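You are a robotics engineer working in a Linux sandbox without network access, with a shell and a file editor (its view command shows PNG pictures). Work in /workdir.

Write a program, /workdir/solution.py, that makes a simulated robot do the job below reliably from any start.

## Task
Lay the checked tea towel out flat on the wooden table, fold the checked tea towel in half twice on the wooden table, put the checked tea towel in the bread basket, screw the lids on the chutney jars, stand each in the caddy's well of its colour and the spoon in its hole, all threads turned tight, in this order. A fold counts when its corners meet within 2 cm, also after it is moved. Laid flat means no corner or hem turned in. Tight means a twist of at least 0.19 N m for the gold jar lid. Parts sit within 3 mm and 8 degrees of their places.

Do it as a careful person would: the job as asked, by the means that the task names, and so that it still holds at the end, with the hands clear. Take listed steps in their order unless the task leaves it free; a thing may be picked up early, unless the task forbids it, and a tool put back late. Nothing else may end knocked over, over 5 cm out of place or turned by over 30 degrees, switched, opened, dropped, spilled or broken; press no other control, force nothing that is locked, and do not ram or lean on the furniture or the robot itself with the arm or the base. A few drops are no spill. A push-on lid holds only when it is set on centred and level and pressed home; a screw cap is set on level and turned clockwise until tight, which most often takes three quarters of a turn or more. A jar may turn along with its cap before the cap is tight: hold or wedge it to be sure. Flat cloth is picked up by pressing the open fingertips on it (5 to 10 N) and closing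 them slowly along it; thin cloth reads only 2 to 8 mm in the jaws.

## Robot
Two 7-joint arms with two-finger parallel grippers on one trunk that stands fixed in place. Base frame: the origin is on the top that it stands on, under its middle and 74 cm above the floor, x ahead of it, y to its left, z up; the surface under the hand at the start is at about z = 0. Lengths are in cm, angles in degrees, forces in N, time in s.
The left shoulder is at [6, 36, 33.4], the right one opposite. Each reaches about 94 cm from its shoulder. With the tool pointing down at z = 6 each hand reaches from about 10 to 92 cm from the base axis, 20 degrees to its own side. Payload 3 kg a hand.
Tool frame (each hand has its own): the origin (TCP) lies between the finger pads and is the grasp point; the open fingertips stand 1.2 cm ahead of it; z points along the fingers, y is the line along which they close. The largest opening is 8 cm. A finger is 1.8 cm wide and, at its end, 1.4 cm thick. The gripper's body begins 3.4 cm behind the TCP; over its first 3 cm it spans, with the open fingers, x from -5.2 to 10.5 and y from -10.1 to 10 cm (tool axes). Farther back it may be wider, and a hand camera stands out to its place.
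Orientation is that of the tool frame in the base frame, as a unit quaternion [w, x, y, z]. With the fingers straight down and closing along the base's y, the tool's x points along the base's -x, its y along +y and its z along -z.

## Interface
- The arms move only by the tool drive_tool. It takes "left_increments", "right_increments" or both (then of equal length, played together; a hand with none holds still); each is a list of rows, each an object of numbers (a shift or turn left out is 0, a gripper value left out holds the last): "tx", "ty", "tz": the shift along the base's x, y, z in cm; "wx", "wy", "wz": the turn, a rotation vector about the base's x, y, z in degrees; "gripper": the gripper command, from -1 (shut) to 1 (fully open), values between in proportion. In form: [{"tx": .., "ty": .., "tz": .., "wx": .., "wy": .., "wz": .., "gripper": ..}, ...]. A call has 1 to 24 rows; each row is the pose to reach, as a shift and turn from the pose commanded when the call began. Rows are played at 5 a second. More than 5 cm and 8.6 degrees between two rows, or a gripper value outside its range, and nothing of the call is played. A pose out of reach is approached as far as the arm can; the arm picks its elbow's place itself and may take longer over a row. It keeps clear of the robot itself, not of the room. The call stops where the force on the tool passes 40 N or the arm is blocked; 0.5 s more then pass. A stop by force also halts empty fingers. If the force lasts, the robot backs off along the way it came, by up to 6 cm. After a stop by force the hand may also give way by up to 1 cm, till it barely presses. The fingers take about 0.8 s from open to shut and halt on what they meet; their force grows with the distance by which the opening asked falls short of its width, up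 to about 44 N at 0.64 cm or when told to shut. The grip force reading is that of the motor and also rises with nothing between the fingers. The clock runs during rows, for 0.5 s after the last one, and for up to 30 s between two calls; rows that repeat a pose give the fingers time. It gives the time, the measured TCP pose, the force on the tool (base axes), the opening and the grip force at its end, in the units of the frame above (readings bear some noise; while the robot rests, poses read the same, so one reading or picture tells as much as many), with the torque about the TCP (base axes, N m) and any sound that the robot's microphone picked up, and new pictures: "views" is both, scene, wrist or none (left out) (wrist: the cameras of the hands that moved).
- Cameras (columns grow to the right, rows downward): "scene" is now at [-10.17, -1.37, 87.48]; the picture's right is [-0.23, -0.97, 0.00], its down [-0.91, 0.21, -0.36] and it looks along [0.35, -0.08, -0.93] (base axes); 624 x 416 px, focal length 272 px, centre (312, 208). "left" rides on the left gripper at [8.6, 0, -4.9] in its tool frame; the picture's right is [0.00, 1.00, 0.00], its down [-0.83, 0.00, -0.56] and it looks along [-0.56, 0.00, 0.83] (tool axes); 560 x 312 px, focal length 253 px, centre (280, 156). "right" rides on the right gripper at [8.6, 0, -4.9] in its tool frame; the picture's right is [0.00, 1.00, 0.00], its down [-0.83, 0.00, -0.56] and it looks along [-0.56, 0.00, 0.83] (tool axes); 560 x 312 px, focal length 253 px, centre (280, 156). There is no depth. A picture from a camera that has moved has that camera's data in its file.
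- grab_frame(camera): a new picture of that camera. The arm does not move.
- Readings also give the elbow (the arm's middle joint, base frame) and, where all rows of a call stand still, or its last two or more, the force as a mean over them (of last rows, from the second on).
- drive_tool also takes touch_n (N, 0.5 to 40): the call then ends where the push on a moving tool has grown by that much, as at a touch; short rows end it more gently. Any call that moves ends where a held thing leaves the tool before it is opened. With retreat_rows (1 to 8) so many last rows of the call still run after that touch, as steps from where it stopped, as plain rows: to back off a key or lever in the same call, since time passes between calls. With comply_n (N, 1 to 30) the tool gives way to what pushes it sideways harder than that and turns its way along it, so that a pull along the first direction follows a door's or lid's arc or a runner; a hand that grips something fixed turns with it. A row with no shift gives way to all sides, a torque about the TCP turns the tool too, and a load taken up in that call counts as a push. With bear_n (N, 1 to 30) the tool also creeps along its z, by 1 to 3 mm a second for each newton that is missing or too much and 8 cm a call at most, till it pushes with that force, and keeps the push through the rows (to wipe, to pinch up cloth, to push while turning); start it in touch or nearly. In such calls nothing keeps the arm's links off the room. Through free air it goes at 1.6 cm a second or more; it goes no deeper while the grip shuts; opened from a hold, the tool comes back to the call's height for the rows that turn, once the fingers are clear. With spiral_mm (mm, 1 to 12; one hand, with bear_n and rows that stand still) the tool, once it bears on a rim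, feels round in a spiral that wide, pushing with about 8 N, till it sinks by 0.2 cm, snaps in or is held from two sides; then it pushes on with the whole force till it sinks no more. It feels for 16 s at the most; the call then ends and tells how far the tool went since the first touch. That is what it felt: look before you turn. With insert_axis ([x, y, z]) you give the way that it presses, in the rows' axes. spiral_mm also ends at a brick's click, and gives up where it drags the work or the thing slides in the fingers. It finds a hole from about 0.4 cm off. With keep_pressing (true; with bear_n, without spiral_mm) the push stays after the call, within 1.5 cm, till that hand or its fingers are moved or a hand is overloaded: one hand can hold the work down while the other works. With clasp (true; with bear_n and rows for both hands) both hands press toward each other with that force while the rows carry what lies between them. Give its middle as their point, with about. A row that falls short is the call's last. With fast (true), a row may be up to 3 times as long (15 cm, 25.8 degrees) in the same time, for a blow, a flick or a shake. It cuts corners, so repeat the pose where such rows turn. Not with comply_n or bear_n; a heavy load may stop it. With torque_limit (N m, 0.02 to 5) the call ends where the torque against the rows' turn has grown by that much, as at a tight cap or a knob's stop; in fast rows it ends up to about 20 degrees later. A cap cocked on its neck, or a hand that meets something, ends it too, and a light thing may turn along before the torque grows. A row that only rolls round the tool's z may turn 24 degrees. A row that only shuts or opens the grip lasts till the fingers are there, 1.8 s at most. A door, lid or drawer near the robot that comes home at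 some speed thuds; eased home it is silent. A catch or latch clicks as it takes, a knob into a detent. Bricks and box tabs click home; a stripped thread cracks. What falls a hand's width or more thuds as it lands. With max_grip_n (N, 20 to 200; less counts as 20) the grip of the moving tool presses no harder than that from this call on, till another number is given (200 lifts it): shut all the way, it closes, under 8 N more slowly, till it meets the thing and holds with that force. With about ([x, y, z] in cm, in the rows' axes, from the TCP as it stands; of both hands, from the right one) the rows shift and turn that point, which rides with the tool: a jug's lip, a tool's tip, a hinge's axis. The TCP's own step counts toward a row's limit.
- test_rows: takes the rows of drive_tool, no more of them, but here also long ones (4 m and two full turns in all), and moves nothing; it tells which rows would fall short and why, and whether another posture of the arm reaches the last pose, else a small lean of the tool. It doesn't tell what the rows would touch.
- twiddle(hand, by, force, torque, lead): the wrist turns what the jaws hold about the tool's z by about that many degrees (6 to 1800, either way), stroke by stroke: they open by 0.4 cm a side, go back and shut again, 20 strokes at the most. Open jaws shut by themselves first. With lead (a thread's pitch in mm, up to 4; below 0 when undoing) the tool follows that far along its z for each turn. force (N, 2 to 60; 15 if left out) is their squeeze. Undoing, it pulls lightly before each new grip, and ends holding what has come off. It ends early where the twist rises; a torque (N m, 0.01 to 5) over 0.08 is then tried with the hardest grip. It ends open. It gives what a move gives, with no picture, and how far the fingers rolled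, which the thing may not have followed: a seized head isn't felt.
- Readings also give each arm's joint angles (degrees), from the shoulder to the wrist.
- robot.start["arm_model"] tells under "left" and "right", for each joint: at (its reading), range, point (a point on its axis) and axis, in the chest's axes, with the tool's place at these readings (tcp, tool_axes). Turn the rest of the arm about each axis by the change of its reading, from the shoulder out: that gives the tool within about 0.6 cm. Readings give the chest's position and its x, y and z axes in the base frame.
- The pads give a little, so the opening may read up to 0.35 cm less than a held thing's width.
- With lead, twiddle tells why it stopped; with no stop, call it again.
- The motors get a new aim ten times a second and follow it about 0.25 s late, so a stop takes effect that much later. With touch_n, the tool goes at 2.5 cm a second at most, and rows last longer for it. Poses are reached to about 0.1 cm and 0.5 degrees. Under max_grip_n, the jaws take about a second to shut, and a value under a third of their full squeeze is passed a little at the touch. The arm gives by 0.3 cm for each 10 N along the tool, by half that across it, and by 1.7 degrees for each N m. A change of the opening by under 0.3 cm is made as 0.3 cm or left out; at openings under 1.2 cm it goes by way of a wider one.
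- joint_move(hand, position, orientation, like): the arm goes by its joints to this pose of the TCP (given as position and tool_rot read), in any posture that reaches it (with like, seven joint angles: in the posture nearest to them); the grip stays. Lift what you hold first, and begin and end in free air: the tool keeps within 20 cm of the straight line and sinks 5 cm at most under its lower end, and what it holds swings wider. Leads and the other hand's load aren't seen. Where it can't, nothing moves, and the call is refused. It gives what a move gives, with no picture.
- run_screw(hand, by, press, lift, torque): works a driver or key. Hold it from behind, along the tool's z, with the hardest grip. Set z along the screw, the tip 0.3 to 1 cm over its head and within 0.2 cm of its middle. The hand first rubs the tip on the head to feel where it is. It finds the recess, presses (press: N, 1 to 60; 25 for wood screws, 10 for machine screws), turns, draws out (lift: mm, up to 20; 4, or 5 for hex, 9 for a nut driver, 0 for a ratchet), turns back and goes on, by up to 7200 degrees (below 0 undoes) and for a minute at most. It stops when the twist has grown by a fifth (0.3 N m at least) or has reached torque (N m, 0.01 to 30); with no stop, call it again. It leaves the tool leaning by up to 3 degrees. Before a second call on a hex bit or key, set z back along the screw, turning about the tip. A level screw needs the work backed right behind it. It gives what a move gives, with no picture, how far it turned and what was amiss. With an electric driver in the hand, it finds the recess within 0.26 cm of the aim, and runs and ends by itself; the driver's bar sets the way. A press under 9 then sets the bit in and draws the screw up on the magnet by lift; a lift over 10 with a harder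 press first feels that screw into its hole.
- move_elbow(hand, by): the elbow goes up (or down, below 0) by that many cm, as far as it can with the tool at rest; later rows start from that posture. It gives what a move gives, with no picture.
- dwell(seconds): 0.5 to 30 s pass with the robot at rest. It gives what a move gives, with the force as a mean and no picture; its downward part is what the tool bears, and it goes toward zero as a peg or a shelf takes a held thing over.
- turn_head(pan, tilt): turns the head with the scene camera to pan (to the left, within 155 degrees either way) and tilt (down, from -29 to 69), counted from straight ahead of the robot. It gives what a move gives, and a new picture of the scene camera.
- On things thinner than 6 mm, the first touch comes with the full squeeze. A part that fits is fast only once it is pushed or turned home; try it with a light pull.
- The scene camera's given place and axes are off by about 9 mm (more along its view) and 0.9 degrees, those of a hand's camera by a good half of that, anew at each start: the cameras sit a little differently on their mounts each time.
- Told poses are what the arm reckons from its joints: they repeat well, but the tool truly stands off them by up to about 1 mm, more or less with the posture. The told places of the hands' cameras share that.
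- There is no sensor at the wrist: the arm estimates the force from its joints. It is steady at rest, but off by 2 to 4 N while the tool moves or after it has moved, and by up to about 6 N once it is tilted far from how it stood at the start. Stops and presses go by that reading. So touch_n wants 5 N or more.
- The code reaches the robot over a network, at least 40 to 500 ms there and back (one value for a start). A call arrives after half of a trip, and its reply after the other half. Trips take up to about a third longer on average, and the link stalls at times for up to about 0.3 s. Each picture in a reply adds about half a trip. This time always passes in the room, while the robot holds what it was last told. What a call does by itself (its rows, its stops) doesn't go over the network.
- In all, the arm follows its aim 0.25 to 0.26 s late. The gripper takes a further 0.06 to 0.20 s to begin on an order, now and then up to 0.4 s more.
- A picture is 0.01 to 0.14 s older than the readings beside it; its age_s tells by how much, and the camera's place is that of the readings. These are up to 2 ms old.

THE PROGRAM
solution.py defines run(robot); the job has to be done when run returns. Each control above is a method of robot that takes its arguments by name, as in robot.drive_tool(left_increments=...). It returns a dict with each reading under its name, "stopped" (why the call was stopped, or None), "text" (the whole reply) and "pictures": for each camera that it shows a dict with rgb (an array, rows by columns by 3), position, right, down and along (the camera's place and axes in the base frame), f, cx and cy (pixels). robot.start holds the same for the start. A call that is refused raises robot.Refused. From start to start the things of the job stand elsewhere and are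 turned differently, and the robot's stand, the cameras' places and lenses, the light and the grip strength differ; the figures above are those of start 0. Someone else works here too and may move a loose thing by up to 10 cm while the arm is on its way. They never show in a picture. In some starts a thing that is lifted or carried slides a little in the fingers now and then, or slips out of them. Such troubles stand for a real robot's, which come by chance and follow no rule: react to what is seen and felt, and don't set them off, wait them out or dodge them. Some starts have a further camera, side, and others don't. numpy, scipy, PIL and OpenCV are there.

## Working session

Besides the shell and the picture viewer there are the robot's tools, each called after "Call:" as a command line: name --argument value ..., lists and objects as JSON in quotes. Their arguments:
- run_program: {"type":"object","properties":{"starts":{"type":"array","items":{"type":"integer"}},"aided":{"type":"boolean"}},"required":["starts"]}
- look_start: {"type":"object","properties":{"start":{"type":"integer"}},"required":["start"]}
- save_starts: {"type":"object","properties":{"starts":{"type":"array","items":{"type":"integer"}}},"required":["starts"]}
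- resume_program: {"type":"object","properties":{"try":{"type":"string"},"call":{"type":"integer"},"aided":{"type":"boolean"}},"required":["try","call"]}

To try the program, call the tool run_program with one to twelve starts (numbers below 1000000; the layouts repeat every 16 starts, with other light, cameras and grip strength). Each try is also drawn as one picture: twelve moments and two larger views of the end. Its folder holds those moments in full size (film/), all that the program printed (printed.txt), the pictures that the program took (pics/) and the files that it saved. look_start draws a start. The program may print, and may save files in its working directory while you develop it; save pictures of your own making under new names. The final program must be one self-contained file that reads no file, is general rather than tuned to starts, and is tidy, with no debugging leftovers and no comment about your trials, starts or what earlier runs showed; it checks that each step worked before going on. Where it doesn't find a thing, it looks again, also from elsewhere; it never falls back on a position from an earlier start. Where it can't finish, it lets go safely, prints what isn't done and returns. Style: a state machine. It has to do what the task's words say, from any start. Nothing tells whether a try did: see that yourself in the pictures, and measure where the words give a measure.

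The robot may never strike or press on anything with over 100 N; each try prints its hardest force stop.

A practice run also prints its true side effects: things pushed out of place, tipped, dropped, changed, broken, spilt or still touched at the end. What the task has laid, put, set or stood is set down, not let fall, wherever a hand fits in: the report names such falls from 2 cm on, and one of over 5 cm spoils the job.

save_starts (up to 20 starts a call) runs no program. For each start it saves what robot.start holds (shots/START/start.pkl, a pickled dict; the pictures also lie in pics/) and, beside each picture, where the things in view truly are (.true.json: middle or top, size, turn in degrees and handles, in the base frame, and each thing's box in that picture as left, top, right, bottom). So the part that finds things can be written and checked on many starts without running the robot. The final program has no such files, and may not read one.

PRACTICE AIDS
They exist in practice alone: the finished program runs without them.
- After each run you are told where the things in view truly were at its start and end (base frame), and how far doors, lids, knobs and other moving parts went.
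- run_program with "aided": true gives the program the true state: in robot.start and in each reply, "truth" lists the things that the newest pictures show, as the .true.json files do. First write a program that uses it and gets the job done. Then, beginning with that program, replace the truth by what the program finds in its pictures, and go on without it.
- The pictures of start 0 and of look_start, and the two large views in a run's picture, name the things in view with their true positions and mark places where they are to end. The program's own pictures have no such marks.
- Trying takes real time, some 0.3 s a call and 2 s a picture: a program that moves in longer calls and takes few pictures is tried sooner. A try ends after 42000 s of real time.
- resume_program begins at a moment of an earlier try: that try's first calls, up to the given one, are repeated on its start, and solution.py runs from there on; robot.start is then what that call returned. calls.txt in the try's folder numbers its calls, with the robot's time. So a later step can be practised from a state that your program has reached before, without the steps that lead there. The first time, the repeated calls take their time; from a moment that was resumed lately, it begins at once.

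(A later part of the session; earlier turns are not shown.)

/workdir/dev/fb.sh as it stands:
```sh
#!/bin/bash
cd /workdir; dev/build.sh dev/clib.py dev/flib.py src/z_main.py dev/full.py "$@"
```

```bash
cd /workdir && sed -n 268,284p src/g_towel.py; cat src/f_robot.py src/z_main.py
```

```text
        worker.carry(**fold.paths([(FLAP, 8, 0.3 * swerve), (2.5, 0.6 * plan.top, swerve), (2.0, plan.top, swerve)]), step=2.5)
        worker.carry(**fold.paths([(plan.far - half, plan.top - 4.0, swerve)]), step=2.0)
        edge, way = self.far_edge(fold.point(plan.far), way, plan.breadth)
        flap = FLAP + float(np.clip(0.8 * (fold.point(plan.far) - edge) @ fold.way, -1.5, 1.5))
        fold, radius = Fold(edge + plan.drift * left_of(way), way, plan), half - flap - plan.loop
        arc = [(along * radius - half, FINGERTIP + up * radius) for along, up in ((0.12, 1.14), (0.43, 0.94), (0.78, 0.48))]
        worker.carry(**fold.paths(arc + [(-flap - 0.9, 4.4), (-flap - 0.2, 3.1)]), step=2.0)
        self.wipe_open(fold, flap, 2 * LAYERS[stage])
        self.stage, self.place = stage + 1, fold.point(-half / 2)
        worker.park("right")
        self.stroke_down("left", pose(fold.point(-1.0, 1.0 - plan.breadth / 2), 0, heading(way) - 90), 2.5 * way)

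    def take_edge(self, fold):
        """Scoops up all layers next to both ends of the edge that is to be folded over."""
        worker, missing = self.worker, HANDS
        if not all(worker.is_free(fold.pose(hand, FLAP - 2.75, FINGERTIP)) for hand in HANDS):
            raise Setback("there is no room for the hands at the towel")


# ---------------------------------------------------------------- planning moves

FINGERTIP = 1.24  # how far the TCP stands over what the fingertips touch
PLY = 0.1  # how thick one layer of cloth is
SCOOP = {1: (0.13, 0.2), 2: (0.21, 0.5)}  # for so many layers: the step between the fingers, the extra press
PARKED = {"left": pose((48, 40), 30, -20), "right": pose((38, -52), 30, 30)}
HUB = {"left": pose((32, 10), 22, -60), "right": pose((25, 6), 18, 80)}
ROBOT_POSTS = [(6, 36, 9.5, 60), (6, -36, 9.5, 60), (0, 0, 7.5, 90)]  # x, y, radius and height
WRIST_POINTS = [(*(radius * toward(angle)), z) for angle in range(0, 360, 30)
                for radius, z in ((4.5, -11), (5, -16), (6, -21), (6, -27))]
WALL = 78.3
STAND_FRONT, STAND_END, STAND_TOP, STAND_SLOPE = 50.0, 3.0, 26.6, 2.1  # the wedge that is left to the leaflet


def hand_points(opening):
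    """Points on the outside of the fingers, the gripper's body and its camera, in tool axes."""
    fingers = [(x, side * (opening / 2 + y), z) for side in (-1, 1) for x in (-0.9, 0.9)
               for z, thickness in ((1.2, 1.4), (-1.0, 2.0), (-3.4, 2.8)) for y in (0, thickness)]
    body = [(x, y, z) for x in (-3.2, 0, 3.2) for y in np.linspace(-10.2, 10.2, 11) for z in (-3.4, -10)]
    camera = [(x, y, -4.7) for x in (-5.4, 5.5, 8, 10.9) for y in (-2, 0, 2)]
    return np.array(fingers + body + camera)


def clearance(p, opening, posts):
    """The least gap between the hand at this pose and a number of upright posts."""
    points, posts = rotation(p).apply(hand_points(opening)) + p[:3], np.array(posts + ROBOT_POSTS)
    beside = np.linalg.norm(points[:, None, :2] - posts[:, :2], axis=2) - posts[:, 2]
    return float(np.maximum(beside, points[:, None, 2] - posts[:, 3]).min())


def room_at_back(p):
    """The least gap between the hand and wrist at this pose and the wall or the leaflet before it."""
    x, y, z = (rotation(p).apply(np.r_[hand_points(5.0), WRIST_POINTS]) + p[:3]).T
    before = (z - STAND_SLOPE * (x - STAND_FRONT)) / math.hypot(1, STAND_SLOPE)
    return float(min(np.max([y - STAND_END, z - STAND_TOP, before], axis=0).min(), WALL - x.max()))


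def contact_height(p, layers):
    """How high the TCP stands when the fingertips meet so many layers of cloth."""
    lean = math.radians(abs(p[4]))
    return FINGERTIP * math.cos(lean) + 0.9 * math.sin(lean) + 0.04 + PLY * layers


def tipped(p, direction, angle):
    """The pose rolled so that the fingers tip toward this direction, which lowers the finger on the other side."""
    return pose(p, p[2], p[3], p[4], math.copysign(angle, direction @ toward(p[3] + 90)))


class Worker(Arms):
    """The arms together with their cameras."""

    def __init__(self, robot):
        super().__init__(robot)
        self.lenses = {hand: Lens() for hand in HANDS}
        self.posts = []  # what stands on the table and is to be kept clear of

    def view(self, hand):
        return View(self.call("grab_frame", camera=hand)["pictures"][hand], self.lenses[hand])

    def is_free(self, p, opening=5.5):
        return min(room_at_back(p), clearance(p, opening, self.posts)) > 0.3

    def route(self, hand, goal, over):
        """A clear way to the goal that stays at the height `over` or above and is in reach, or None."""
        now = self.pose(hand)
        rise, arrive = (at_height(p, max(p[2], over)) for p in (now, goal))
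        hub = at_height(HUB[hand], max(HUB[hand][2], over))
        margin = min(3.0, room_at_back(now), room_at_back(goal)) - 0.3
        retreats = [shifted(now, shift, 4) for shift in (16 * unit(SHOULDER[hand] + (25, 0) - now[:2]), (-18, 0))]
        before = pose((min(goal[0], STAND_FRONT - 8), goal[1]), *arrive[2:])
        for path in ([rise, arrive, goal], [rise, pose(hub, hub[2], *now[3:]), hub, before, arrive, goal],
                     *([shifted(now, z=2), p, at_height(p, max(p[2], over)), arrive, goal] for p in retreats)):
            passed = np.concatenate([np.linspace(a, b, 15) for a, b in zip(path, path[1:])])
            if min(map(room_at_back, passed)) > margin and self.reaches(hand, path):
                return path
        return None

    def travel(self, hand, goals, over=16.0, **options):
        """Goes to the first of these poses that can be reached, and returns it."""
        for _ in range(2):
            for goal in np.atleast_2d(goals):
                path = self.route(hand, goal, over)
                if path is not None:
                    with contextlib.suppress(OutOfReach):
                        self.move(**{hand: path}, **options)
                        return goal
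            self.raise_elbows(*HANDS)
        raise OutOfReach(f"the {hand} hand cannot reach {np.round(np.atleast_2d(goals)[0], 1).tolist()}")

    def raise_elbows(self, *hands):
        """Brings back elbows that have swung sideways, where they hinder both arms."""
        for hand in hands:
            with contextlib.suppress(Setback):
                self.call("move_elbow", hand=hand, by=20.0)

    def look_down(self, hand, xy, height, lean=-22.0, over=16.0):
        """A picture from straight above a place."""
        side = 1 if hand == "right" else -1
        self.travel(hand, [view_pose(xy, height, side * yaw, lean) for yaw in (45, 10, 80, -25, 120)], over)
        return self.view(hand)

    def feel_down(self, hand, z, step=0.5, force=6):
        """Lowers the hand toward this height till it touches something; returns the height where it stands."""
        self.move(**{hand: at_height(self.pose(hand), z)}, step=step, touch_n=force)
        return self.pose(hand)[2]

    def holds(self, hand, least, most):
        return least < self.width(hand) < most and self.reading[hand + "_gripper_force"] > 2

    def park(self, hand):
        if norm(self.pose(hand)[:3] - PARKED[hand][:3]) > 1:
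            self.travel(hand, PARKED[hand], over=22.0)
            self.raise_elbows(hand)

    def pinch(self, grasps, opening, layers=1):
        """Presses the open fingertips on flat cloth and closes them slowly along it; tells whether they hold it."""
        touch = {hand: contact_height(p, layers) for hand, p in grasps.items()}
        self.press_down({hand: at_height(p, touch[hand]) for hand, p in grasps.items()}, opening)
        rise = {hand: float(np.clip(self.pose(hand)[2] - touch[hand], -0.15, 0.6)) for hand in grasps}
        for _ in range(3):
            widths = np.r_[np.linspace(opening, 0, math.ceil(opening / 0.72) + 1)[1:], 0, 0]
            if self.play({hand: [{"gripper": gripper_value(width), "tx": 0.001 * i, "tz": rise[hand]}
                                 for i, width in enumerate(widths)] for hand in grasps}):
                break
            opening, rise = max(0.1, *(self.width(hand) for hand in grasps)), dict.fromkeys(grasps, -0.1)
        self.move(**{hand: at_height(self.pose(hand), touch[hand] + 2.0) for hand in grasps}, opening=0, step=1.5)
        return all(self.has_cloth(hand) for hand in grasps)

    def press_down(self, touching, opening):
        """Eases the open fingertips down to a little below these poses, where they bear with about 7 N."""
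        self.move(**{hand: shifted(p, z=2.5) for hand, p in touching.items()}, opening=opening, step=3.0)
        descent = [{"tz": z - 2.5} for z in (1.5, 0.8, 0.45, 0.3, 0.2, 0.1, 0.0, -0.1, -0.2, -0.27, -0.27)]
        self.play(dict.fromkeys(touching, descent))

    def scoop(self, pins, outward, opening, layers):
        """Takes up all layers at an edge of the towel.

        One finger pins them at the place given for the hand, while the other one, on the `outward`
        side, scrapes along the table toward it.
        """
        step, press = SCOOP[layers]

        def at(pin, width):
            roll = math.atan2(step, max(width, 1.5) + 1.4)
            z = contact_height(pin, 0) - 0.04 + step - width / 2 * math.sin(roll)
            return tipped(pose(pin[:2] + max(width, 0.8) / 2 * outward, z, *pin[3:]), -outward, math.degrees(roll))

        widths = np.r_[opening, np.linspace(opening, 0, 11), 0, 0]
        for share in (1.0, 0.5, 0.0):
            self.press_down({hand: at(pin, opening) for hand, pin in pins.items()}, opening)
            if self.play_grips({hand: [at(pin, opening)] + [shifted(at(pin, width), z=-share * press) for width in widths]
                                for hand, pin in pins.items()}, widths):
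                break
        self.move(**{hand: pose(self.pose(hand), 3.5, *pin[3:]) for hand, pin in pins.items()}, opening=0, step=1.5)

    def play_grips(self, paths, widths):
        """Goes from the first pose of each path through the others, a row each, with these openings of the jaws."""
        return self.play({hand: [dict(row, gripper=gripper_value(width), tx=row["tx"] + 0.001 * i)
                                 for i, (row, width) in enumerate(zip(rows_along(path), widths))]
                          for hand, path in paths.items()})

    def shut_gently(self, hand, rise=0.0):
        """Closes the jaws slowly on the cloth between them, while the hand rises by so much."""
        shares = vec(1, 0.84, 0.68, 0.53, 0.39, 0.27, 0.16, 0.06, 0, 0)
        self.play_grips({hand: [shifted(self.pose(hand), z=rise * (1 - share)) for share in shares]}, self.width(hand) * shares[1:])
        self.grip(hand, 0)
        self.check_cloth(hand)

    def has_cloth(self, hand):
        return self.holds(hand, 0.1, 2.5)

    def check_cloth(self, *hands):
        for hand in hands:
            if not self.has_cloth(hand):
                raise Setback(f"the {hand} hand has no hold on the towel")

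    def carry(self, step=3.0, **paths):
        self.move(step=step, opening=0, **paths)
        self.check_cloth(*paths)

    def release(self, hands, opening=3.5, z=12.0):
        """Opens the fingers and raises the hands straight up."""
        self.play({hand: [{"gripper": gripper_value(opening)}] for hand in hands})
        self.move(**{hand: at_height(self.pose(hand), max(z, self.pose(hand)[2])) for hand in hands})


# ---------------------------------------------------------------- the state machine

def work_through(work, state, restart, patience):
    """Runs states till one returns None. After a setback it recovers and goes on from `restart`."""
    for _ in range(patience):
        try:
            state = state()
        except Setback as setback:
            print(f"{state.__name__}: {setback}")
            with contextlib.suppress(Setback):
                work.recover()
            state = restart
        if state is None:
            return True
    return False


def run(robot):
    worker = Worker(robot)
    towel, jars = TowelWork(worker), JarWork(worker)

    def get_ready():
        jars.calibrate_cameras()
        jars.search("left", jars.take_stock, "a jar, a lid or the caddy")
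        worker.posts = [(*xy, *size) for xy in jars.jars.values() for size in ((5.0, 2.7), (2.7, 5.7))]

    for work, state, patience in ((jars, get_ready, 4), (towel, towel.survey, 70), (jars, jars.choose_step, 40)):
        if not work_through(work, state, state, patience):
            with contextlib.suppress(Setback):
                work.recover()
            break
    for hand in HANDS:
        with contextlib.suppress(Setback):
            worker.park(hand)
    undone = towel.undone() + jars.undone()
    print("Not done: " + "; ".join(undone) + "." if undone else "The job is done.")
```

```bash
cd /workdir && cat dev/build.sh dev/clib.py dev/flib.py dev/fold.py dev/seq.py; ls runs | tail -5; nproc
```

```text
#!/bin/bash
cd /workdir; cat src/[a-y]_*.py dev/dbg.py "$@" > solution.py; python3 -m py_compile solution.py && (python3 -m pyflakes solution.py 2>/dev/null | head)
MOUNTS = {}
def tw():
    t = true('towel'); return '' if not t else 'open %.2f top %.1f ' % (t[0]['lies_open'], t[0]['top_z']) + str(t[0]['own_corners']).replace(' ', '')
def instrument(w, T):
    _look = TowelWork.look
    def look(self, hand, xy, *a, **k):
        r = _look(self, hand, xy, *a, **k); s = ''
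        if r.found:
            b, st = r.rectangle(); s = '%s %.1fx%.1f y%.1f s%.2f e%.2f' % (b.centre, b.depth, b.breadth, b.yaw, st, r.evenness(b) if min(b.depth, b.breadth) > 8 else 0) + ' ' + ' '.join('(%.1f,%.1f|%.2f)' % (*c.xy, c.likeness) for c in r.corners(.6))
        log('   look', hand[0], r.found and r.whole, s, '\n        ', tw(), spreadc() if self.stage > 2 else ''); return r
    TowelWork.look = look
    _p = Worker.pinch
    def pinch(self, g, *a, **k):
        try: return _p(self, g, *a, **k)
        finally: log('   pinch', *['%s %s w%.2f' % (h[0], g[h][[0, 1, 3]], self.width(h)) for h in g])
    Worker.pinch = pinch
    _t = TowelWork.tauten
    def taut(self, l):
        r = _t(self, l); log('   taut %.1f' % r, self.worker.force('left')); return r
    TowelWork.tauten = taut
def machine(w, T, state, limit=14, stop=()):
    n = 0
    while state and n < limit and state.__name__ not in stop:
        n += 1; log(state.__name__, w.reading['time_s'], 'call', NCALL[0])
        try: state = state()
        except Setback as e:
            log('SETBACK', e)
            try: T.recover()
            except Setback as e: log('SETBACK in recover', e)
            state = T.survey
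    log('end', w.reading['time_s'], 'call', NCALL[0], round(time.time() - _T0))
    pickle.dump(TRUTH.get('all'), open('truth.pkl', 'wb'))
def restore(robot):
    """dev/resume.txt: one line per resume, 'rundir stage laid state stop1,stop2'"""
    spec = open('/workdir/dev/resume.txt').read().split('\n')[variant()].split(); log(spec)
    w = Worker(robot); w.reading = dict(w.reading); w.reading['pictures'] = pickle.load(open('/workdir/shots/0/start.pkl', 'rb'))['pictures']
    J = JarWork(w); T = TowelWork(w); instrument(w, T)
    for line in open('/workdir/runs/%s/log.txt' % spec[0]):
        k, _, v = line.partition(' ')
        if k in ('MOUNTS', 'WOOD', 'POSTS'): log(line.strip()); v = eval(v)
        if k == 'MOUNTS':
            for l, m in zip(w.lenses.values(), v): l.mount = np.array(m)
        if k == 'WOOD':
            for l, m in zip(w.lenses.values(), v): l.wood = np.array(m)
        if k == 'POSTS': w.posts = [tuple(p) for p in v]
    T.place = CLEAR_AREA; T.stage = int(spec[1]); T.laid = bool(int(spec[2])); NCALL[0] = int(spec[3])
    if 'left_position' not in w.reading: w.call('dwell', seconds=0.5)
    return w, J, T, spec[4:]
def see(w, tag):
    w.call('grab_frame', camera='scene'); log('  ', tag, tw())
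def watch(w):
    _c, _g = Worker.carry, Worker.grip
    def carry(self, *a, **k):
        _c(self, *a, **k); see(self, 'carried')
    def grip(self, h, o, **k):
        if o == 0: self.view(h)
        _g(self, h, o, **k); log('   grip', h, o, self.width(h))
    Worker.carry, Worker.grip = carry, grip
def spreadc():
    t = true('towel')
    if not t: return ''
    c = np.array(t[0]['own_corners']); return 'SPREAD %.2f' % np.linalg.norm(c[:, None] - c, axis=2).max()
def see(w, tag):
    w.call('grab_frame', camera='scene'); log('  ', tag, tw(), spreadc())
def go(T, n, state='survey'): _wt(T, getattr(T, state), T.survey, n)
def offs(w, tag, cam='scene'):
    w.call('grab_frame', camera=cam); t = true('towel')
    if not t: log('  ', tag, 'unseen'); return
    c = np.array(t[0]['own_corners']); log('  ', tag, 'c2', c[2], *['%d:(%.1f,%.1f,%.1f)' % (i, *(c[i] - c[2])) for i in (3, 0, 1)], spreadc(), 'mid', t[0]['centre'], 'w %.2f %.2f' % (w.width('left'), w.width('right')), 'call', NCALL[0])
import sys,re,glob,numpy as np
np.set_printoptions(precision=1,suppress=True,linewidth=200)
def C(l):
    m=re.search(r'\[\[.*\]\]',l); return np.array(eval(m.group(0))) if m else None
f=lambda v:','.join('%.1f'%x for x in v)
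for d in sorted(glob.glob('/workdir/runs/%s_start*'%sys.argv[1])):
    st=None;out=[]
    for l in open(d+'/log.txt'):
        w=l.split()
        if not w: continue
        if 'call' in l and w[0] in('fold_once','fold_again','put_in_basket'): st=w[0]; out.append('\n  '+st[-4:]+'@'+w[-1]); fe=0
        if w[0] in('hang_from_corner','bring_back','take_spoon'): st=None
        if not st: continue
        if w[0]=='scoop': out.append(' '+'/'.join(x for x in w if x[0]=='w'))
        c=C(l)
        if c is not None and w[0] in('open','BASKET'):
            if st=='fold_once':
                o=np.argsort(c[:,1]); a,b=c[o[:2]],c[o[2:]]; a=a[np.argsort(a[:,2])]; b=b[np.argsort(b[:,2])]
                out.append(' R(%s|%.1f) L(%s|%.1f)'%(f((a[1]-a[0])[:2]),a[1,2],f((b[1]-b[0])[:2]),b[1,2]))
            else:
                o=np.argsort(c[:,2]); out.append(' S%.2f base(%s) '%(np.linalg.norm(c[:,None]-c,axis=2).max(),f(c[2,:2]))+' '.join('%d(%s|%.1f)'%(i,f((c[i]-c[2])[:2]),c[i,2]) for i in(3,0,1)))
            st=None
    print(d.split('_')[-1]+''.join(out))
import sys,re,glob
ab=dict(survey='',hang_from_corner='H',stretch_diagonal='D',spread_from_edge='E',lay_flat='L',smooth='S',bring_back='B',fold_once='F1',fold_again='F2',put_in_basket='P',recover='r',fetch='T',check_basket='C')
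for d in sorted(glob.glob('/workdir/runs/%s_start*'%sys.argv[1])):
    out=[];last=None
    for l in open(d+'/log.txt'):
        w=l.split()
        if not w: continue
        if w[0] in ab and 'call' in l:
            if ab[w[0]]: out.append('%s%s%s'%('' if last is None else '(%s) '%last, ab[w[0]], '@'+w[-1] if ab[w[0]] in('L','F1','F2','P','E') else ''));last=None
        elif w[0]=='open': last=w[1][1:] if w[1][0]=='0' else w[1]
        elif w[0]=='SETBACK': out.append('!'+' '.join(w[1:])[-22:].replace(' ','_')+' ')
        elif w[0]=='STOP': out.append('!STOP ')
    print(d.split('_')[-1], ''.join(out), last)
154_start29
155_start29
156_start29
157_start29
158_start29
2
```

```bash
cd /workdir && sed -i '/^        worker.view("right")$/d' src/g_towel.py && grep -n 'worker.view("right")' src/*.py; sed -i 's/^LIMIT = .*/LIMIT = (35, 80, True)/' dev/full.py && dev/fb.sh
```

```text
src/h_jars.py:206:        lid = find_lid(worker.view("right"), lid, top, reach=1.2)
```

Call:
run_program --starts '[32,34,35,36,37,38,39,40,41,42]' --aided true

```text
start 32: the program ran to its end; ended at 887 s after 522 calls; force stops 0; side effects: none; picture: runs/159_start32/film.png
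truly, at the start (base frame, cm): checked tea towel middle [22.6, -24.2, 1.8], its own corners [[19.6, -16.6, 0.1], [14.1, -22.2, 2.0], [29.0, -35.4, 0.3], [36.9, -20.6, 0.1]], 31% lying open; wooden table top [36.9, -26.2, 0.0], turned -90.0 degrees; bread basket top [20.7, -56.4, 0.5], turned -77.0 degrees; wooden caddy middle [22.1, 2.3, 1.2], turned -101.0 degrees; cilantro chutney jar middle [30.8, 18.6, 3.0], turned -85.0 degrees; tomato chutney jar middle [23.0, 18.0, 3.0], turned -85.0 degrees; chutney spoon middle [19.4, 14.4, 6.3], turned -85.0 degrees; gold jar lid middle [15.2, 17.3, 1.1], turned -85.0 degrees; gold jar lid middle [7.4, 16.6, 1.1], turned -85.0 degrees; leaflet middle [64.6, -24.0, 13.3], turned -90.0 degrees; bread basket middle [20.7, -56.4, 2.0], turned -77.0 degrees
truly, at the end (base frame, cm): checked tea towel middle [20.4, -57.8, 0.9], its own corners [[11.7, -66.8, 0.8], [12.5, -66.6, 0.8], [12.6, -65.7, 2.4], [12.3, -66.5, 1.1]], 26% lying open; wooden table top [36.9, -26.2, 0.0], turned -90.0 degrees; bread basket top [20.7, -56.4, 0.5], turned -77.0 degrees; wooden caddy middle [22.1, 2.2, 1.2], turned -101.0 degrees; cilantro chutney jar middle [18.6, 2.9, 3.2], turned 98.0 degrees; tomato chutney jar middle [25.8, 1.5, 3.2], turned 59.0 degrees; chutney spoon middle [21.7, -0.8, 6.6], turned -100.0 degrees; gold jar lid middle [18.6, 2.9, 5.5], turned 47.0 degrees; gold jar lid middle [25.8, 1.5, 5.5], turned 44.0 degrees; bread basket middle [20.7, -56.4, 2.0], turned -77.0 degrees; leaflet middle [64.6, -24.0, 13.3], turned -90.0 degrees

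start 34: the program ran to its end; ended at 910 s after 453 calls; force stops 0; side effects: none; picture: runs/159_start34/film.png
truly, at the start (base frame, cm): checked tea towel middle [22.6, -24.2, 1.8], its own corners [[19.6, -16.6, 0.1], [14.1, -22.2, 2.0], [29.0, -35.4, 0.3], [36.9, -20.6, 0.1]], 31% lying open; wooden table top [36.9, -26.2, 0.0], turned -90.0 degrees; bread basket top [21.6, -57.0, 0.5], turned -86.0 degrees; wooden caddy middle [20.5, 4.9, 1.2], turned -80.0 degrees; cilantro chutney jar middle [31.1, 20.7, 3.0], turned -82.0 degrees; tomato chutney jar middle [23.4, 19.6, 3.0], turned -82.0 degrees; chutney spoon middle [19.9, 15.9, 6.3], turned -82.0 degrees; gold jar lid middle [15.6, 18.5, 1.1], turned -82.0 degrees; gold jar lid middle [7.9, 17.4, 1.1], turned -82.0 degrees; leaflet middle [62.4, -21.5, 13.3], turned -91.0 degrees; bread basket middle [21.6, -57.0, 2.0], turned -86.0 degrees
truly, at the end (base frame, cm): checked tea towel middle [45.5, 27.1, 0.3], its own corners [[39.3, 2.3, 0.1], [59.0, 19.5, 0.7], [39.8, 51.7, 1.5], [60.8, 31.7, 1.2]], 54% lying open; wooden table top [36.9, -26.2, 0.0], turned -90.0 degrees; bread basket top [21.6, -57.0, 0.5], turned -86.0 degrees; wooden caddy middle [20.5, 4.9, 1.2], turned -80.0 degrees; cilantro chutney jar middle [31.1, 20.7, 3.0], turned -82.0 degrees; tomato chutney jar middle [23.4, 19.6, 3.0], turned -82.0 degrees; chutney spoon middle [19.9, 15.9, 6.3], turned -82.0 degrees; gold jar lid middle [15.6, 18.5, 1.1], turned -82.0 degrees; gold jar lid middle [7.9, 17.4, 1.1], turned -82.0 degrees; narrow dish middle [19.5, 19.1, 1.3], turned -82.0 degrees; leaflet middle [62.4, -21.5, 13.3], turned -91.0 degrees

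start 35: the program ran to its end; ended at 871 s after 499 calls; force stops 2, the hardest at 54 N; side effects: none; picture: runs/159_start35/film.png
truly, at the start (base frame, cm): checked tea towel middle [22.6, -24.2, 1.8], its own corners [[19.6, -16.6, 0.1], [14.1, -22.2, 2.0], [29.0, -35.4, 0.3], [36.9, -20.6, 0.1]], 31% lying open; wooden table top [36.9, -26.2, 0.0], turned -90.0 degrees; wooden caddy middle [20.5, 2.7, 1.2], turned -87.0 degrees; cilantro chutney jar middle [31.0, 18.0, 3.0], turned -86.0 degrees; tomato chutney jar middle [23.2, 17.5, 3.0], turned -86.0 degrees; chutney spoon middle [19.5, 14.1, 6.3], turned -86.0 degrees; gold jar lid middle [15.4, 17.0, 1.1], turned -86.0 degrees; gold jar lid middle [7.7, 16.5, 1.1], turned -86.0 degrees; bread basket middle [21.6, -57.3, 2.0], turned -91.0 degrees; leaflet middle [65.6, -25.3, 13.3], turned -88.0 degrees
truly, at the end (base frame, cm): checked tea towel middle [21.6, -58.6, 1.0], its own corners [[10.7, -64.3, 0.8], [10.8, -64.3, 0.6], [11.4, -64.5, 1.7], [11.1, -64.3, 1.0]], 25% lying open; wooden table top [36.9, -26.2, 0.0], turned -90.0 degrees; wooden caddy middle [20.5, 2.7, 1.2], turned -87.0 degrees; cilantro chutney jar middle [16.7, 2.6, 3.2], turned 109.0 degrees; tomato chutney jar middle [24.2, 2.9, 3.2], turned 51.0 degrees; chutney spoon middle [20.6, 0.0, 6.6], turned -81.0 degrees; gold jar lid middle [16.7, 2.6, 5.5], turned 54.0 degrees; gold jar lid middle [24.2, 2.9, 5.5], turned 43.0 degrees; bread basket middle [21.6, -57.3, 2.0], turned -91.0 degrees; leaflet middle [65.6, -25.3, 13.3], turned -88.0 degrees

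start 36: the program ran to its end; ended at 2048 s after 5782 calls; force stops 0; side effects: none; picture: runs/159_start36/film.png
truly, at the start (base frame, cm): checked tea towel middle [22.6, -24.2, 1.8], its own corners [[19.6, -16.6, 0.1], [14.1, -22.2, 2.0], [28.9, -35.4, 0.3], [36.9, -20.6, 0.1]], 31% lying open; wooden table top [36.9, -26.2, 0.0], turned -90.0 degrees; wooden caddy middle [23.6, 2.9, 1.2], turned -89.0 degrees; cilantro chutney jar middle [30.8, 17.1, 3.0], turned -97.0 degrees; tomato chutney jar middle [23.0, 18.1, 3.0], turned -97.0 degrees; chutney spoon middle [18.8, 15.4, 6.3], turned -97.0 degrees; gold jar lid middle [15.3, 19.1, 1.1], turned -97.0 degrees; gold jar lid middle [7.6, 20.1, 1.1], turned -97.0 degrees; leaflet middle [64.7, -18.5, 13.3], turned -90.0 degrees; bread basket middle [20.5, -56.5, 2.0], turned -84.0 degrees
truly, at the end (base frame, cm): checked tea towel middle [19.7, -57.8, 1.1], its own corners [[9.9, -65.2, 0.9], [10.0, -65.0, 0.6], [11.4, -63.9, 3.2], [11.1, -63.5, 0.9]], 26% lying open; wooden table top [36.9, -26.2, 0.0], turned -90.0 degrees; wooden caddy middle [23.6, 2.9, 1.2], turned -89.0 degrees; cilantro chutney jar middle [30.8, 17.1, 3.0], turned -97.0 degrees; tomato chutney jar middle [23.0, 18.1, 3.0], turned -97.0 degrees; chutney spoon middle [18.8, 15.4, 6.3], turned -97.0 degrees; gold jar lid middle [15.3, 19.1, 1.1], turned -97.0 degrees; gold jar lid middle [7.6, 20.1, 1.1], turned -97.0 degrees; bread basket middle [20.5, -56.5, 2.0], turned -84.0 degrees

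start 37: the program ran to its end; ended at 768 s after 513 calls; force stops 0; side effects: none; picture: runs/159_start37/film.png
truly, at the start (base frame, cm): checked tea towel middle [22.6, -24.2, 1.8], its own corners [[19.6, -16.6, 0.1], [14.1, -22.2, 2.0], [29.0, -35.4, 0.3], [36.9, -20.6, 0.1]], 31% lying open; wooden table top [36.9, -26.2, 0.0], turned -90.0 degrees; wooden caddy middle [19.7, 2.0, 1.2], turned -118.0 degrees; cilantro chutney jar middle [31.1, 17.5, 3.0], turned -90.0 degrees; tomato chutney jar middle [23.3, 17.5, 3.0], turned -90.0 degrees; chutney spoon middle [19.4, 14.3, 6.3], turned -90.0 degrees; gold jar lid middle [15.5, 17.5, 1.1], turned -90.0 degrees; gold jar lid middle [7.7, 17.5, 1.1], turned -90.0 degrees; leaflet middle [63.0, -19.5, 13.3], turned -85.0 degrees; bread basket middle [17.9, -57.8, 2.0], turned -83.0 degrees
truly, at the end (base frame, cm): checked tea towel middle [17.8, -59.5, 0.9], its own corners [[7.7, -66.9, 0.9], [7.8, -67.0, 0.6], [9.0, -66.9, 1.5], [8.4, -66.7, 1.1]], 26% lying open; wooden table top [36.9, -26.2, 0.0], turned -90.0 degrees; wooden caddy middle [19.7, 2.0, 1.2], turned -118.0 degrees; cilantro chutney jar middle [16.4, 3.7, 3.2], turned 76.0 degrees; tomato chutney jar middle [23.0, 0.2, 3.2], turned 49.0 degrees; chutney spoon middle [18.3, -0.6, 6.5], turned -114.0 degrees; gold jar lid middle [16.4, 3.7, 5.5], turned 28.0 degrees; gold jar lid middle [23.0, 0.2, 5.5], turned 29.0 degrees; bread basket middle [17.9, -57.8, 2.0], turned -83.0 degrees

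start 38: the program ran to its end; ended at 792 s after 519 calls; force stops 0; side effects: none; picture: runs/159_start38/film.png
truly, at the start (base frame, cm): checked tea towel middle [22.6, -24.2, 1.8], its own corners [[19.6, -16.6, 0.1], [14.1, -22.2, 2.0], [29.0, -35.4, 0.3], [36.9, -20.6, 0.1]], 31% lying open; wooden table top [36.9, -26.2, 0.0], turned -90.0 degrees; bread basket top [22.2, -57.5, 0.5], turned -87.0 degrees; wooden caddy middle [20.6, 4.2, 1.2], turned -80.0 degrees; cilantro chutney jar middle [31.3, 18.7, 3.0], turned -92.0 degrees; tomato chutney jar middle [23.5, 18.9, 3.0], turned -92.0 degrees; chutney spoon middle [19.5, 15.8, 6.3], turned -92.0 degrees; gold jar lid middle [15.7, 19.1, 1.1], turned -92.0 degrees; gold jar lid middle [7.9, 19.3, 1.1], turned -92.0 degrees; leaflet middle [63.0, -21.8, 13.3], turned -87.0 degrees; bread basket middle [22.2, -57.5, 2.0], turned -87.0 degrees
truly, at the end (base frame, cm): checked tea towel middle [22.0, -58.5, 0.9], its own corners [[11.5, -65.6, 1.0], [11.2, -65.5, 0.6], [13.2, -65.5, 1.7], [13.3, -65.6, 0.9]], 26% lying open; wooden table top [36.9, -26.2, 0.0], turned -90.0 degrees; bread basket top [22.2, -57.5, 0.5], turned -87.0 degrees; wooden caddy middle [20.6, 4.1, 1.2], turned -80.0 degrees; cilantro chutney jar middle [17.0, 3.4, 3.2], turned 46.0 degrees; tomato chutney jar middle [24.3, 4.7, 3.2], turned 46.0 degrees; chutney spoon middle [21.2, 1.2, 6.5], turned -74.0 degrees; gold jar lid middle [17.0, 3.4, 5.5], turned -4.0 degrees; gold jar lid middle [24.3, 4.7, 5.5], turned 27.0 degrees; bread basket middle [22.2, -57.5, 2.0], turned -87.0 degrees; leaflet middle [63.0, -21.8, 13.3], turned -87.0 degrees

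start 39: the program ran to its end; ended at 2004 s after 1179 calls; force stops 1, the hardest at 56 N; side effects: chutney spoon is still touched; picture: runs/159_start39/film.png
truly, at the start (base frame, cm): checked tea towel middle [22.6, -24.2, 1.8], its own corners [[19.6, -16.6, 0.1], [14.1, -22.2, 2.0], [29.0, -35.4, 0.3], [36.9, -20.6, 0.1]], 31% lying open; wooden table top [36.9, -26.2, 0.0], turned -90.0 degrees; wooden caddy middle [18.1, 4.0, 1.2], turned -104.0 degrees; cilantro chutney jar middle [30.9, 20.2, 3.0], turned -84.0 degrees; tomato chutney jar middle [23.2, 19.4, 3.0], turned -84.0 degrees; chutney spoon middle [19.6, 15.8, 6.3], turned -84.0 degrees; gold jar lid middle [15.4, 18.5, 1.1], turned -84.0 degrees; gold jar lid middle [7.7, 17.6, 1.1], turned -84.0 degrees; leaflet middle [64.2, -19.4, 13.3], turned -94.0 degrees; bread basket middle [18.5, -58.3, 2.0], turned -86.0 degrees
truly, at the end (base frame, cm): checked tea towel middle [17.0, -59.0, 1.0], its own corners [[8.3, -68.7, 0.6], [8.6, -66.2, 0.7], [8.9, -67.3, 1.3], [9.0, -67.3, 0.9]], 27% lying open; wooden table top [36.9, -26.2, 0.0], turned -90.0 degrees; wooden caddy middle [18.1, 4.0, 1.2], turned -104.0 degrees; cilantro chutney jar middle [29.0, 18.5, 3.0], turned -136.0 degrees; tomato chutney jar middle [21.7, 3.1, 3.2], turned 57.0 degrees; chutney spoon middle [49.3, 39.5, 28.4], turned -1.0 degrees; gold jar lid middle [29.0, 18.5, 5.3], turned -123.0 degrees; gold jar lid middle [21.7, 3.1, 5.5], turned 33.0 degrees; bread basket middle [18.5, -58.3, 2.0], turned -86.0 degrees

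start 40: the program ran to its end; ended at 1114 s after 612 calls; force stops 1, the hardest at 40 N; side effects: none; picture: runs/159_start40/film.png
truly, at the start (base frame, cm): checked tea towel middle [22.6, -24.2, 1.8], its own corners [[19.6, -16.6, 0.1], [14.1, -22.2, 2.0], [29.0, -35.4, 0.3], [36.9, -20.6, 0.1]], 31% lying open; wooden table top [36.9, -26.2, 0.0], turned -90.0 degrees; bread basket top [20.0, -59.3, 0.5], turned -90.0 degrees; wooden caddy middle [23.3, 1.8, 1.2], turned -78.0 degrees; cilantro chutney jar middle [31.3, 21.7, 3.0], turned -84.0 degrees; tomato chutney jar middle [23.5, 20.9, 3.0], turned -84.0 degrees; chutney spoon middle [19.9, 17.3, 6.3], turned -84.0 degrees; gold jar lid middle [15.7, 20.1, 1.1], turned -84.0 degrees; gold jar lid middle [8.0, 19.3, 1.1], turned -84.0 degrees; leaflet middle [65.6, -23.4, 13.3], turned -94.0 degrees; bread basket middle [20.0, -59.3, 2.0], turned -90.0 degrees
truly, at the end (base frame, cm): checked tea towel middle [22.2, -52.9, 1.6], its own corners [[11.9, -69.9, 1.9], [12.7, -68.6, 1.2], [41.0, -46.8, 0.1], [40.4, -47.3, 0.7]], 43% lying open; wooden table top [36.9, -26.2, 0.0], turned -90.0 degrees; bread basket top [20.0, -59.3, 0.5], turned -90.0 degrees; wooden caddy middle [23.3, 1.8, 1.2], turned -78.0 degrees; cilantro chutney jar middle [31.3, 21.7, 3.0], turned -84.0 degrees; tomato chutney jar middle [23.5, 20.9, 3.0], turned -84.0 degrees; chutney spoon middle [19.9, 17.3, 6.3], turned -84.0 degrees; gold jar lid middle [15.7, 20.1, 1.1], turned -84.0 degrees; gold jar lid middle [8.0, 19.3, 1.1], turned -84.0 degrees; bread basket middle [20.0, -59.3, 2.0], turned -90.0 degrees; leaflet middle [65.6, -23.4, 13.3], turned -94.0 degrees

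start 41: the program ran to its end; ended at 816 s after 527 calls; force stops 1, the hardest at 55 N; side effects: none; picture: runs/159_start41/film.png
truly, at the start (base frame, cm): checked tea towel middle [22.6, -24.2, 1.8], its own corners [[19.6, -16.6, 0.1], [14.1, -22.2, 2.0], [29.0, -35.4, 0.3], [36.9, -20.6, 0.1]], 31% lying open; wooden table top [36.9, -26.2, 0.0], turned -90.0 degrees; wooden caddy middle [20.8, 2.0, 1.2], turned -101.0 degrees; cilantro chutney jar middle [31.1, 17.5, 3.0], turned -90.0 degrees; tomato chutney jar middle [23.3, 17.5, 3.0], turned -90.0 degrees; chutney spoon middle [19.4, 14.3, 6.3], turned -90.0 degrees; gold jar lid middle [15.5, 17.5, 1.1], turned -90.0 degrees; gold jar lid middle [7.7, 17.5, 1.1], turned -90.0 degrees; leaflet middle [63.1, -25.7, 13.3], turned -81.0 degrees; bread basket middle [21.0, -57.7, 2.0], turned -86.0 degrees
truly, at the end (base frame, cm): checked tea towel middle [19.9, -59.2, 0.9], its own corners [[10.1, -66.2, 0.8], [10.3, -66.1, 0.6], [10.3, -66.0, 1.8], [10.1, -65.9, 1.5]], 26% lying open; wooden table top [36.9, -26.2, 0.0], turned -90.0 degrees; wooden caddy middle [20.8, 2.0, 1.2], turned -101.0 degrees; cilantro chutney jar middle [17.1, 2.7, 3.2], turned 48.0 degrees; tomato chutney jar middle [24.5, 1.3, 3.2], turned 46.0 degrees; chutney spoon middle [20.2, -0.9, 6.5], turned -93.0 degrees; gold jar lid middle [17.1, 2.7, 5.5], turned -2.0 degrees; gold jar lid middle [24.5, 1.3, 5.5], turned 29.0 degrees; bread basket middle [21.0, -57.7, 2.0], turned -86.0 degrees; leaflet middle [63.1, -25.7, 13.3], turned -81.0 degrees

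start 42: the program ran to its end; ended at 908 s after 503 calls; force stops 0; side effects: none; picture: runs/159_start42/film.png
truly, at the start (base frame, cm): checked tea towel middle [22.6, -24.2, 1.8], its own corners [[19.6, -16.6, 0.1], [14.1, -22.2, 2.0], [28.9, -35.4, 0.3], [36.9, -20.6, 0.1]], 31% lying open; wooden table top [36.9, -26.2, 0.0], turned -90.0 degrees; bread basket top [21.6, -58.2, 0.5], turned -94.0 degrees; wooden caddy middle [24.1, 3.7, 1.2], turned -100.0 degrees; cilantro chutney jar middle [31.3, 16.7, 3.0], turned -95.0 degrees; tomato chutney jar middle [23.5, 17.3, 3.0], turned -95.0 degrees; chutney spoon middle [19.4, 14.5, 6.3], turned -95.0 degrees; gold jar lid middle [15.7, 18.0, 1.1], turned -95.0 degrees; gold jar lid middle [8.0, 18.6, 1.1], turned -95.0 degrees; leaflet middle [66.2, -22.7, 13.3], turned -88.0 degrees; bread basket middle [21.6, -58.2, 2.0], turned -94.0 degrees
truly, at the end (base frame, cm): wooden table top [36.9, -26.2, 0.0], turned -90.0 degrees; bread basket top [21.6, -58.2, 0.5], turned -94.0 degrees; wooden caddy middle [24.1, 3.7, 1.2], turned -100.0 degrees; cilantro chutney jar middle [20.5, 4.4, 3.2], turned 42.0 degrees; tomato chutney jar middle [27.6, 3.1, 3.2], turned 156.0 degrees; chutney spoon middle [24.2, 1.0, 6.5], turned -95.0 degrees; gold jar lid middle [20.5, 4.4, 5.5], turned 3.0 degrees; gold jar lid middle [27.6, 3.1, 5.5], turned 138.0 degrees; bread basket middle [21.6, -58.2, 2.0], turned -94.0 degrees
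```

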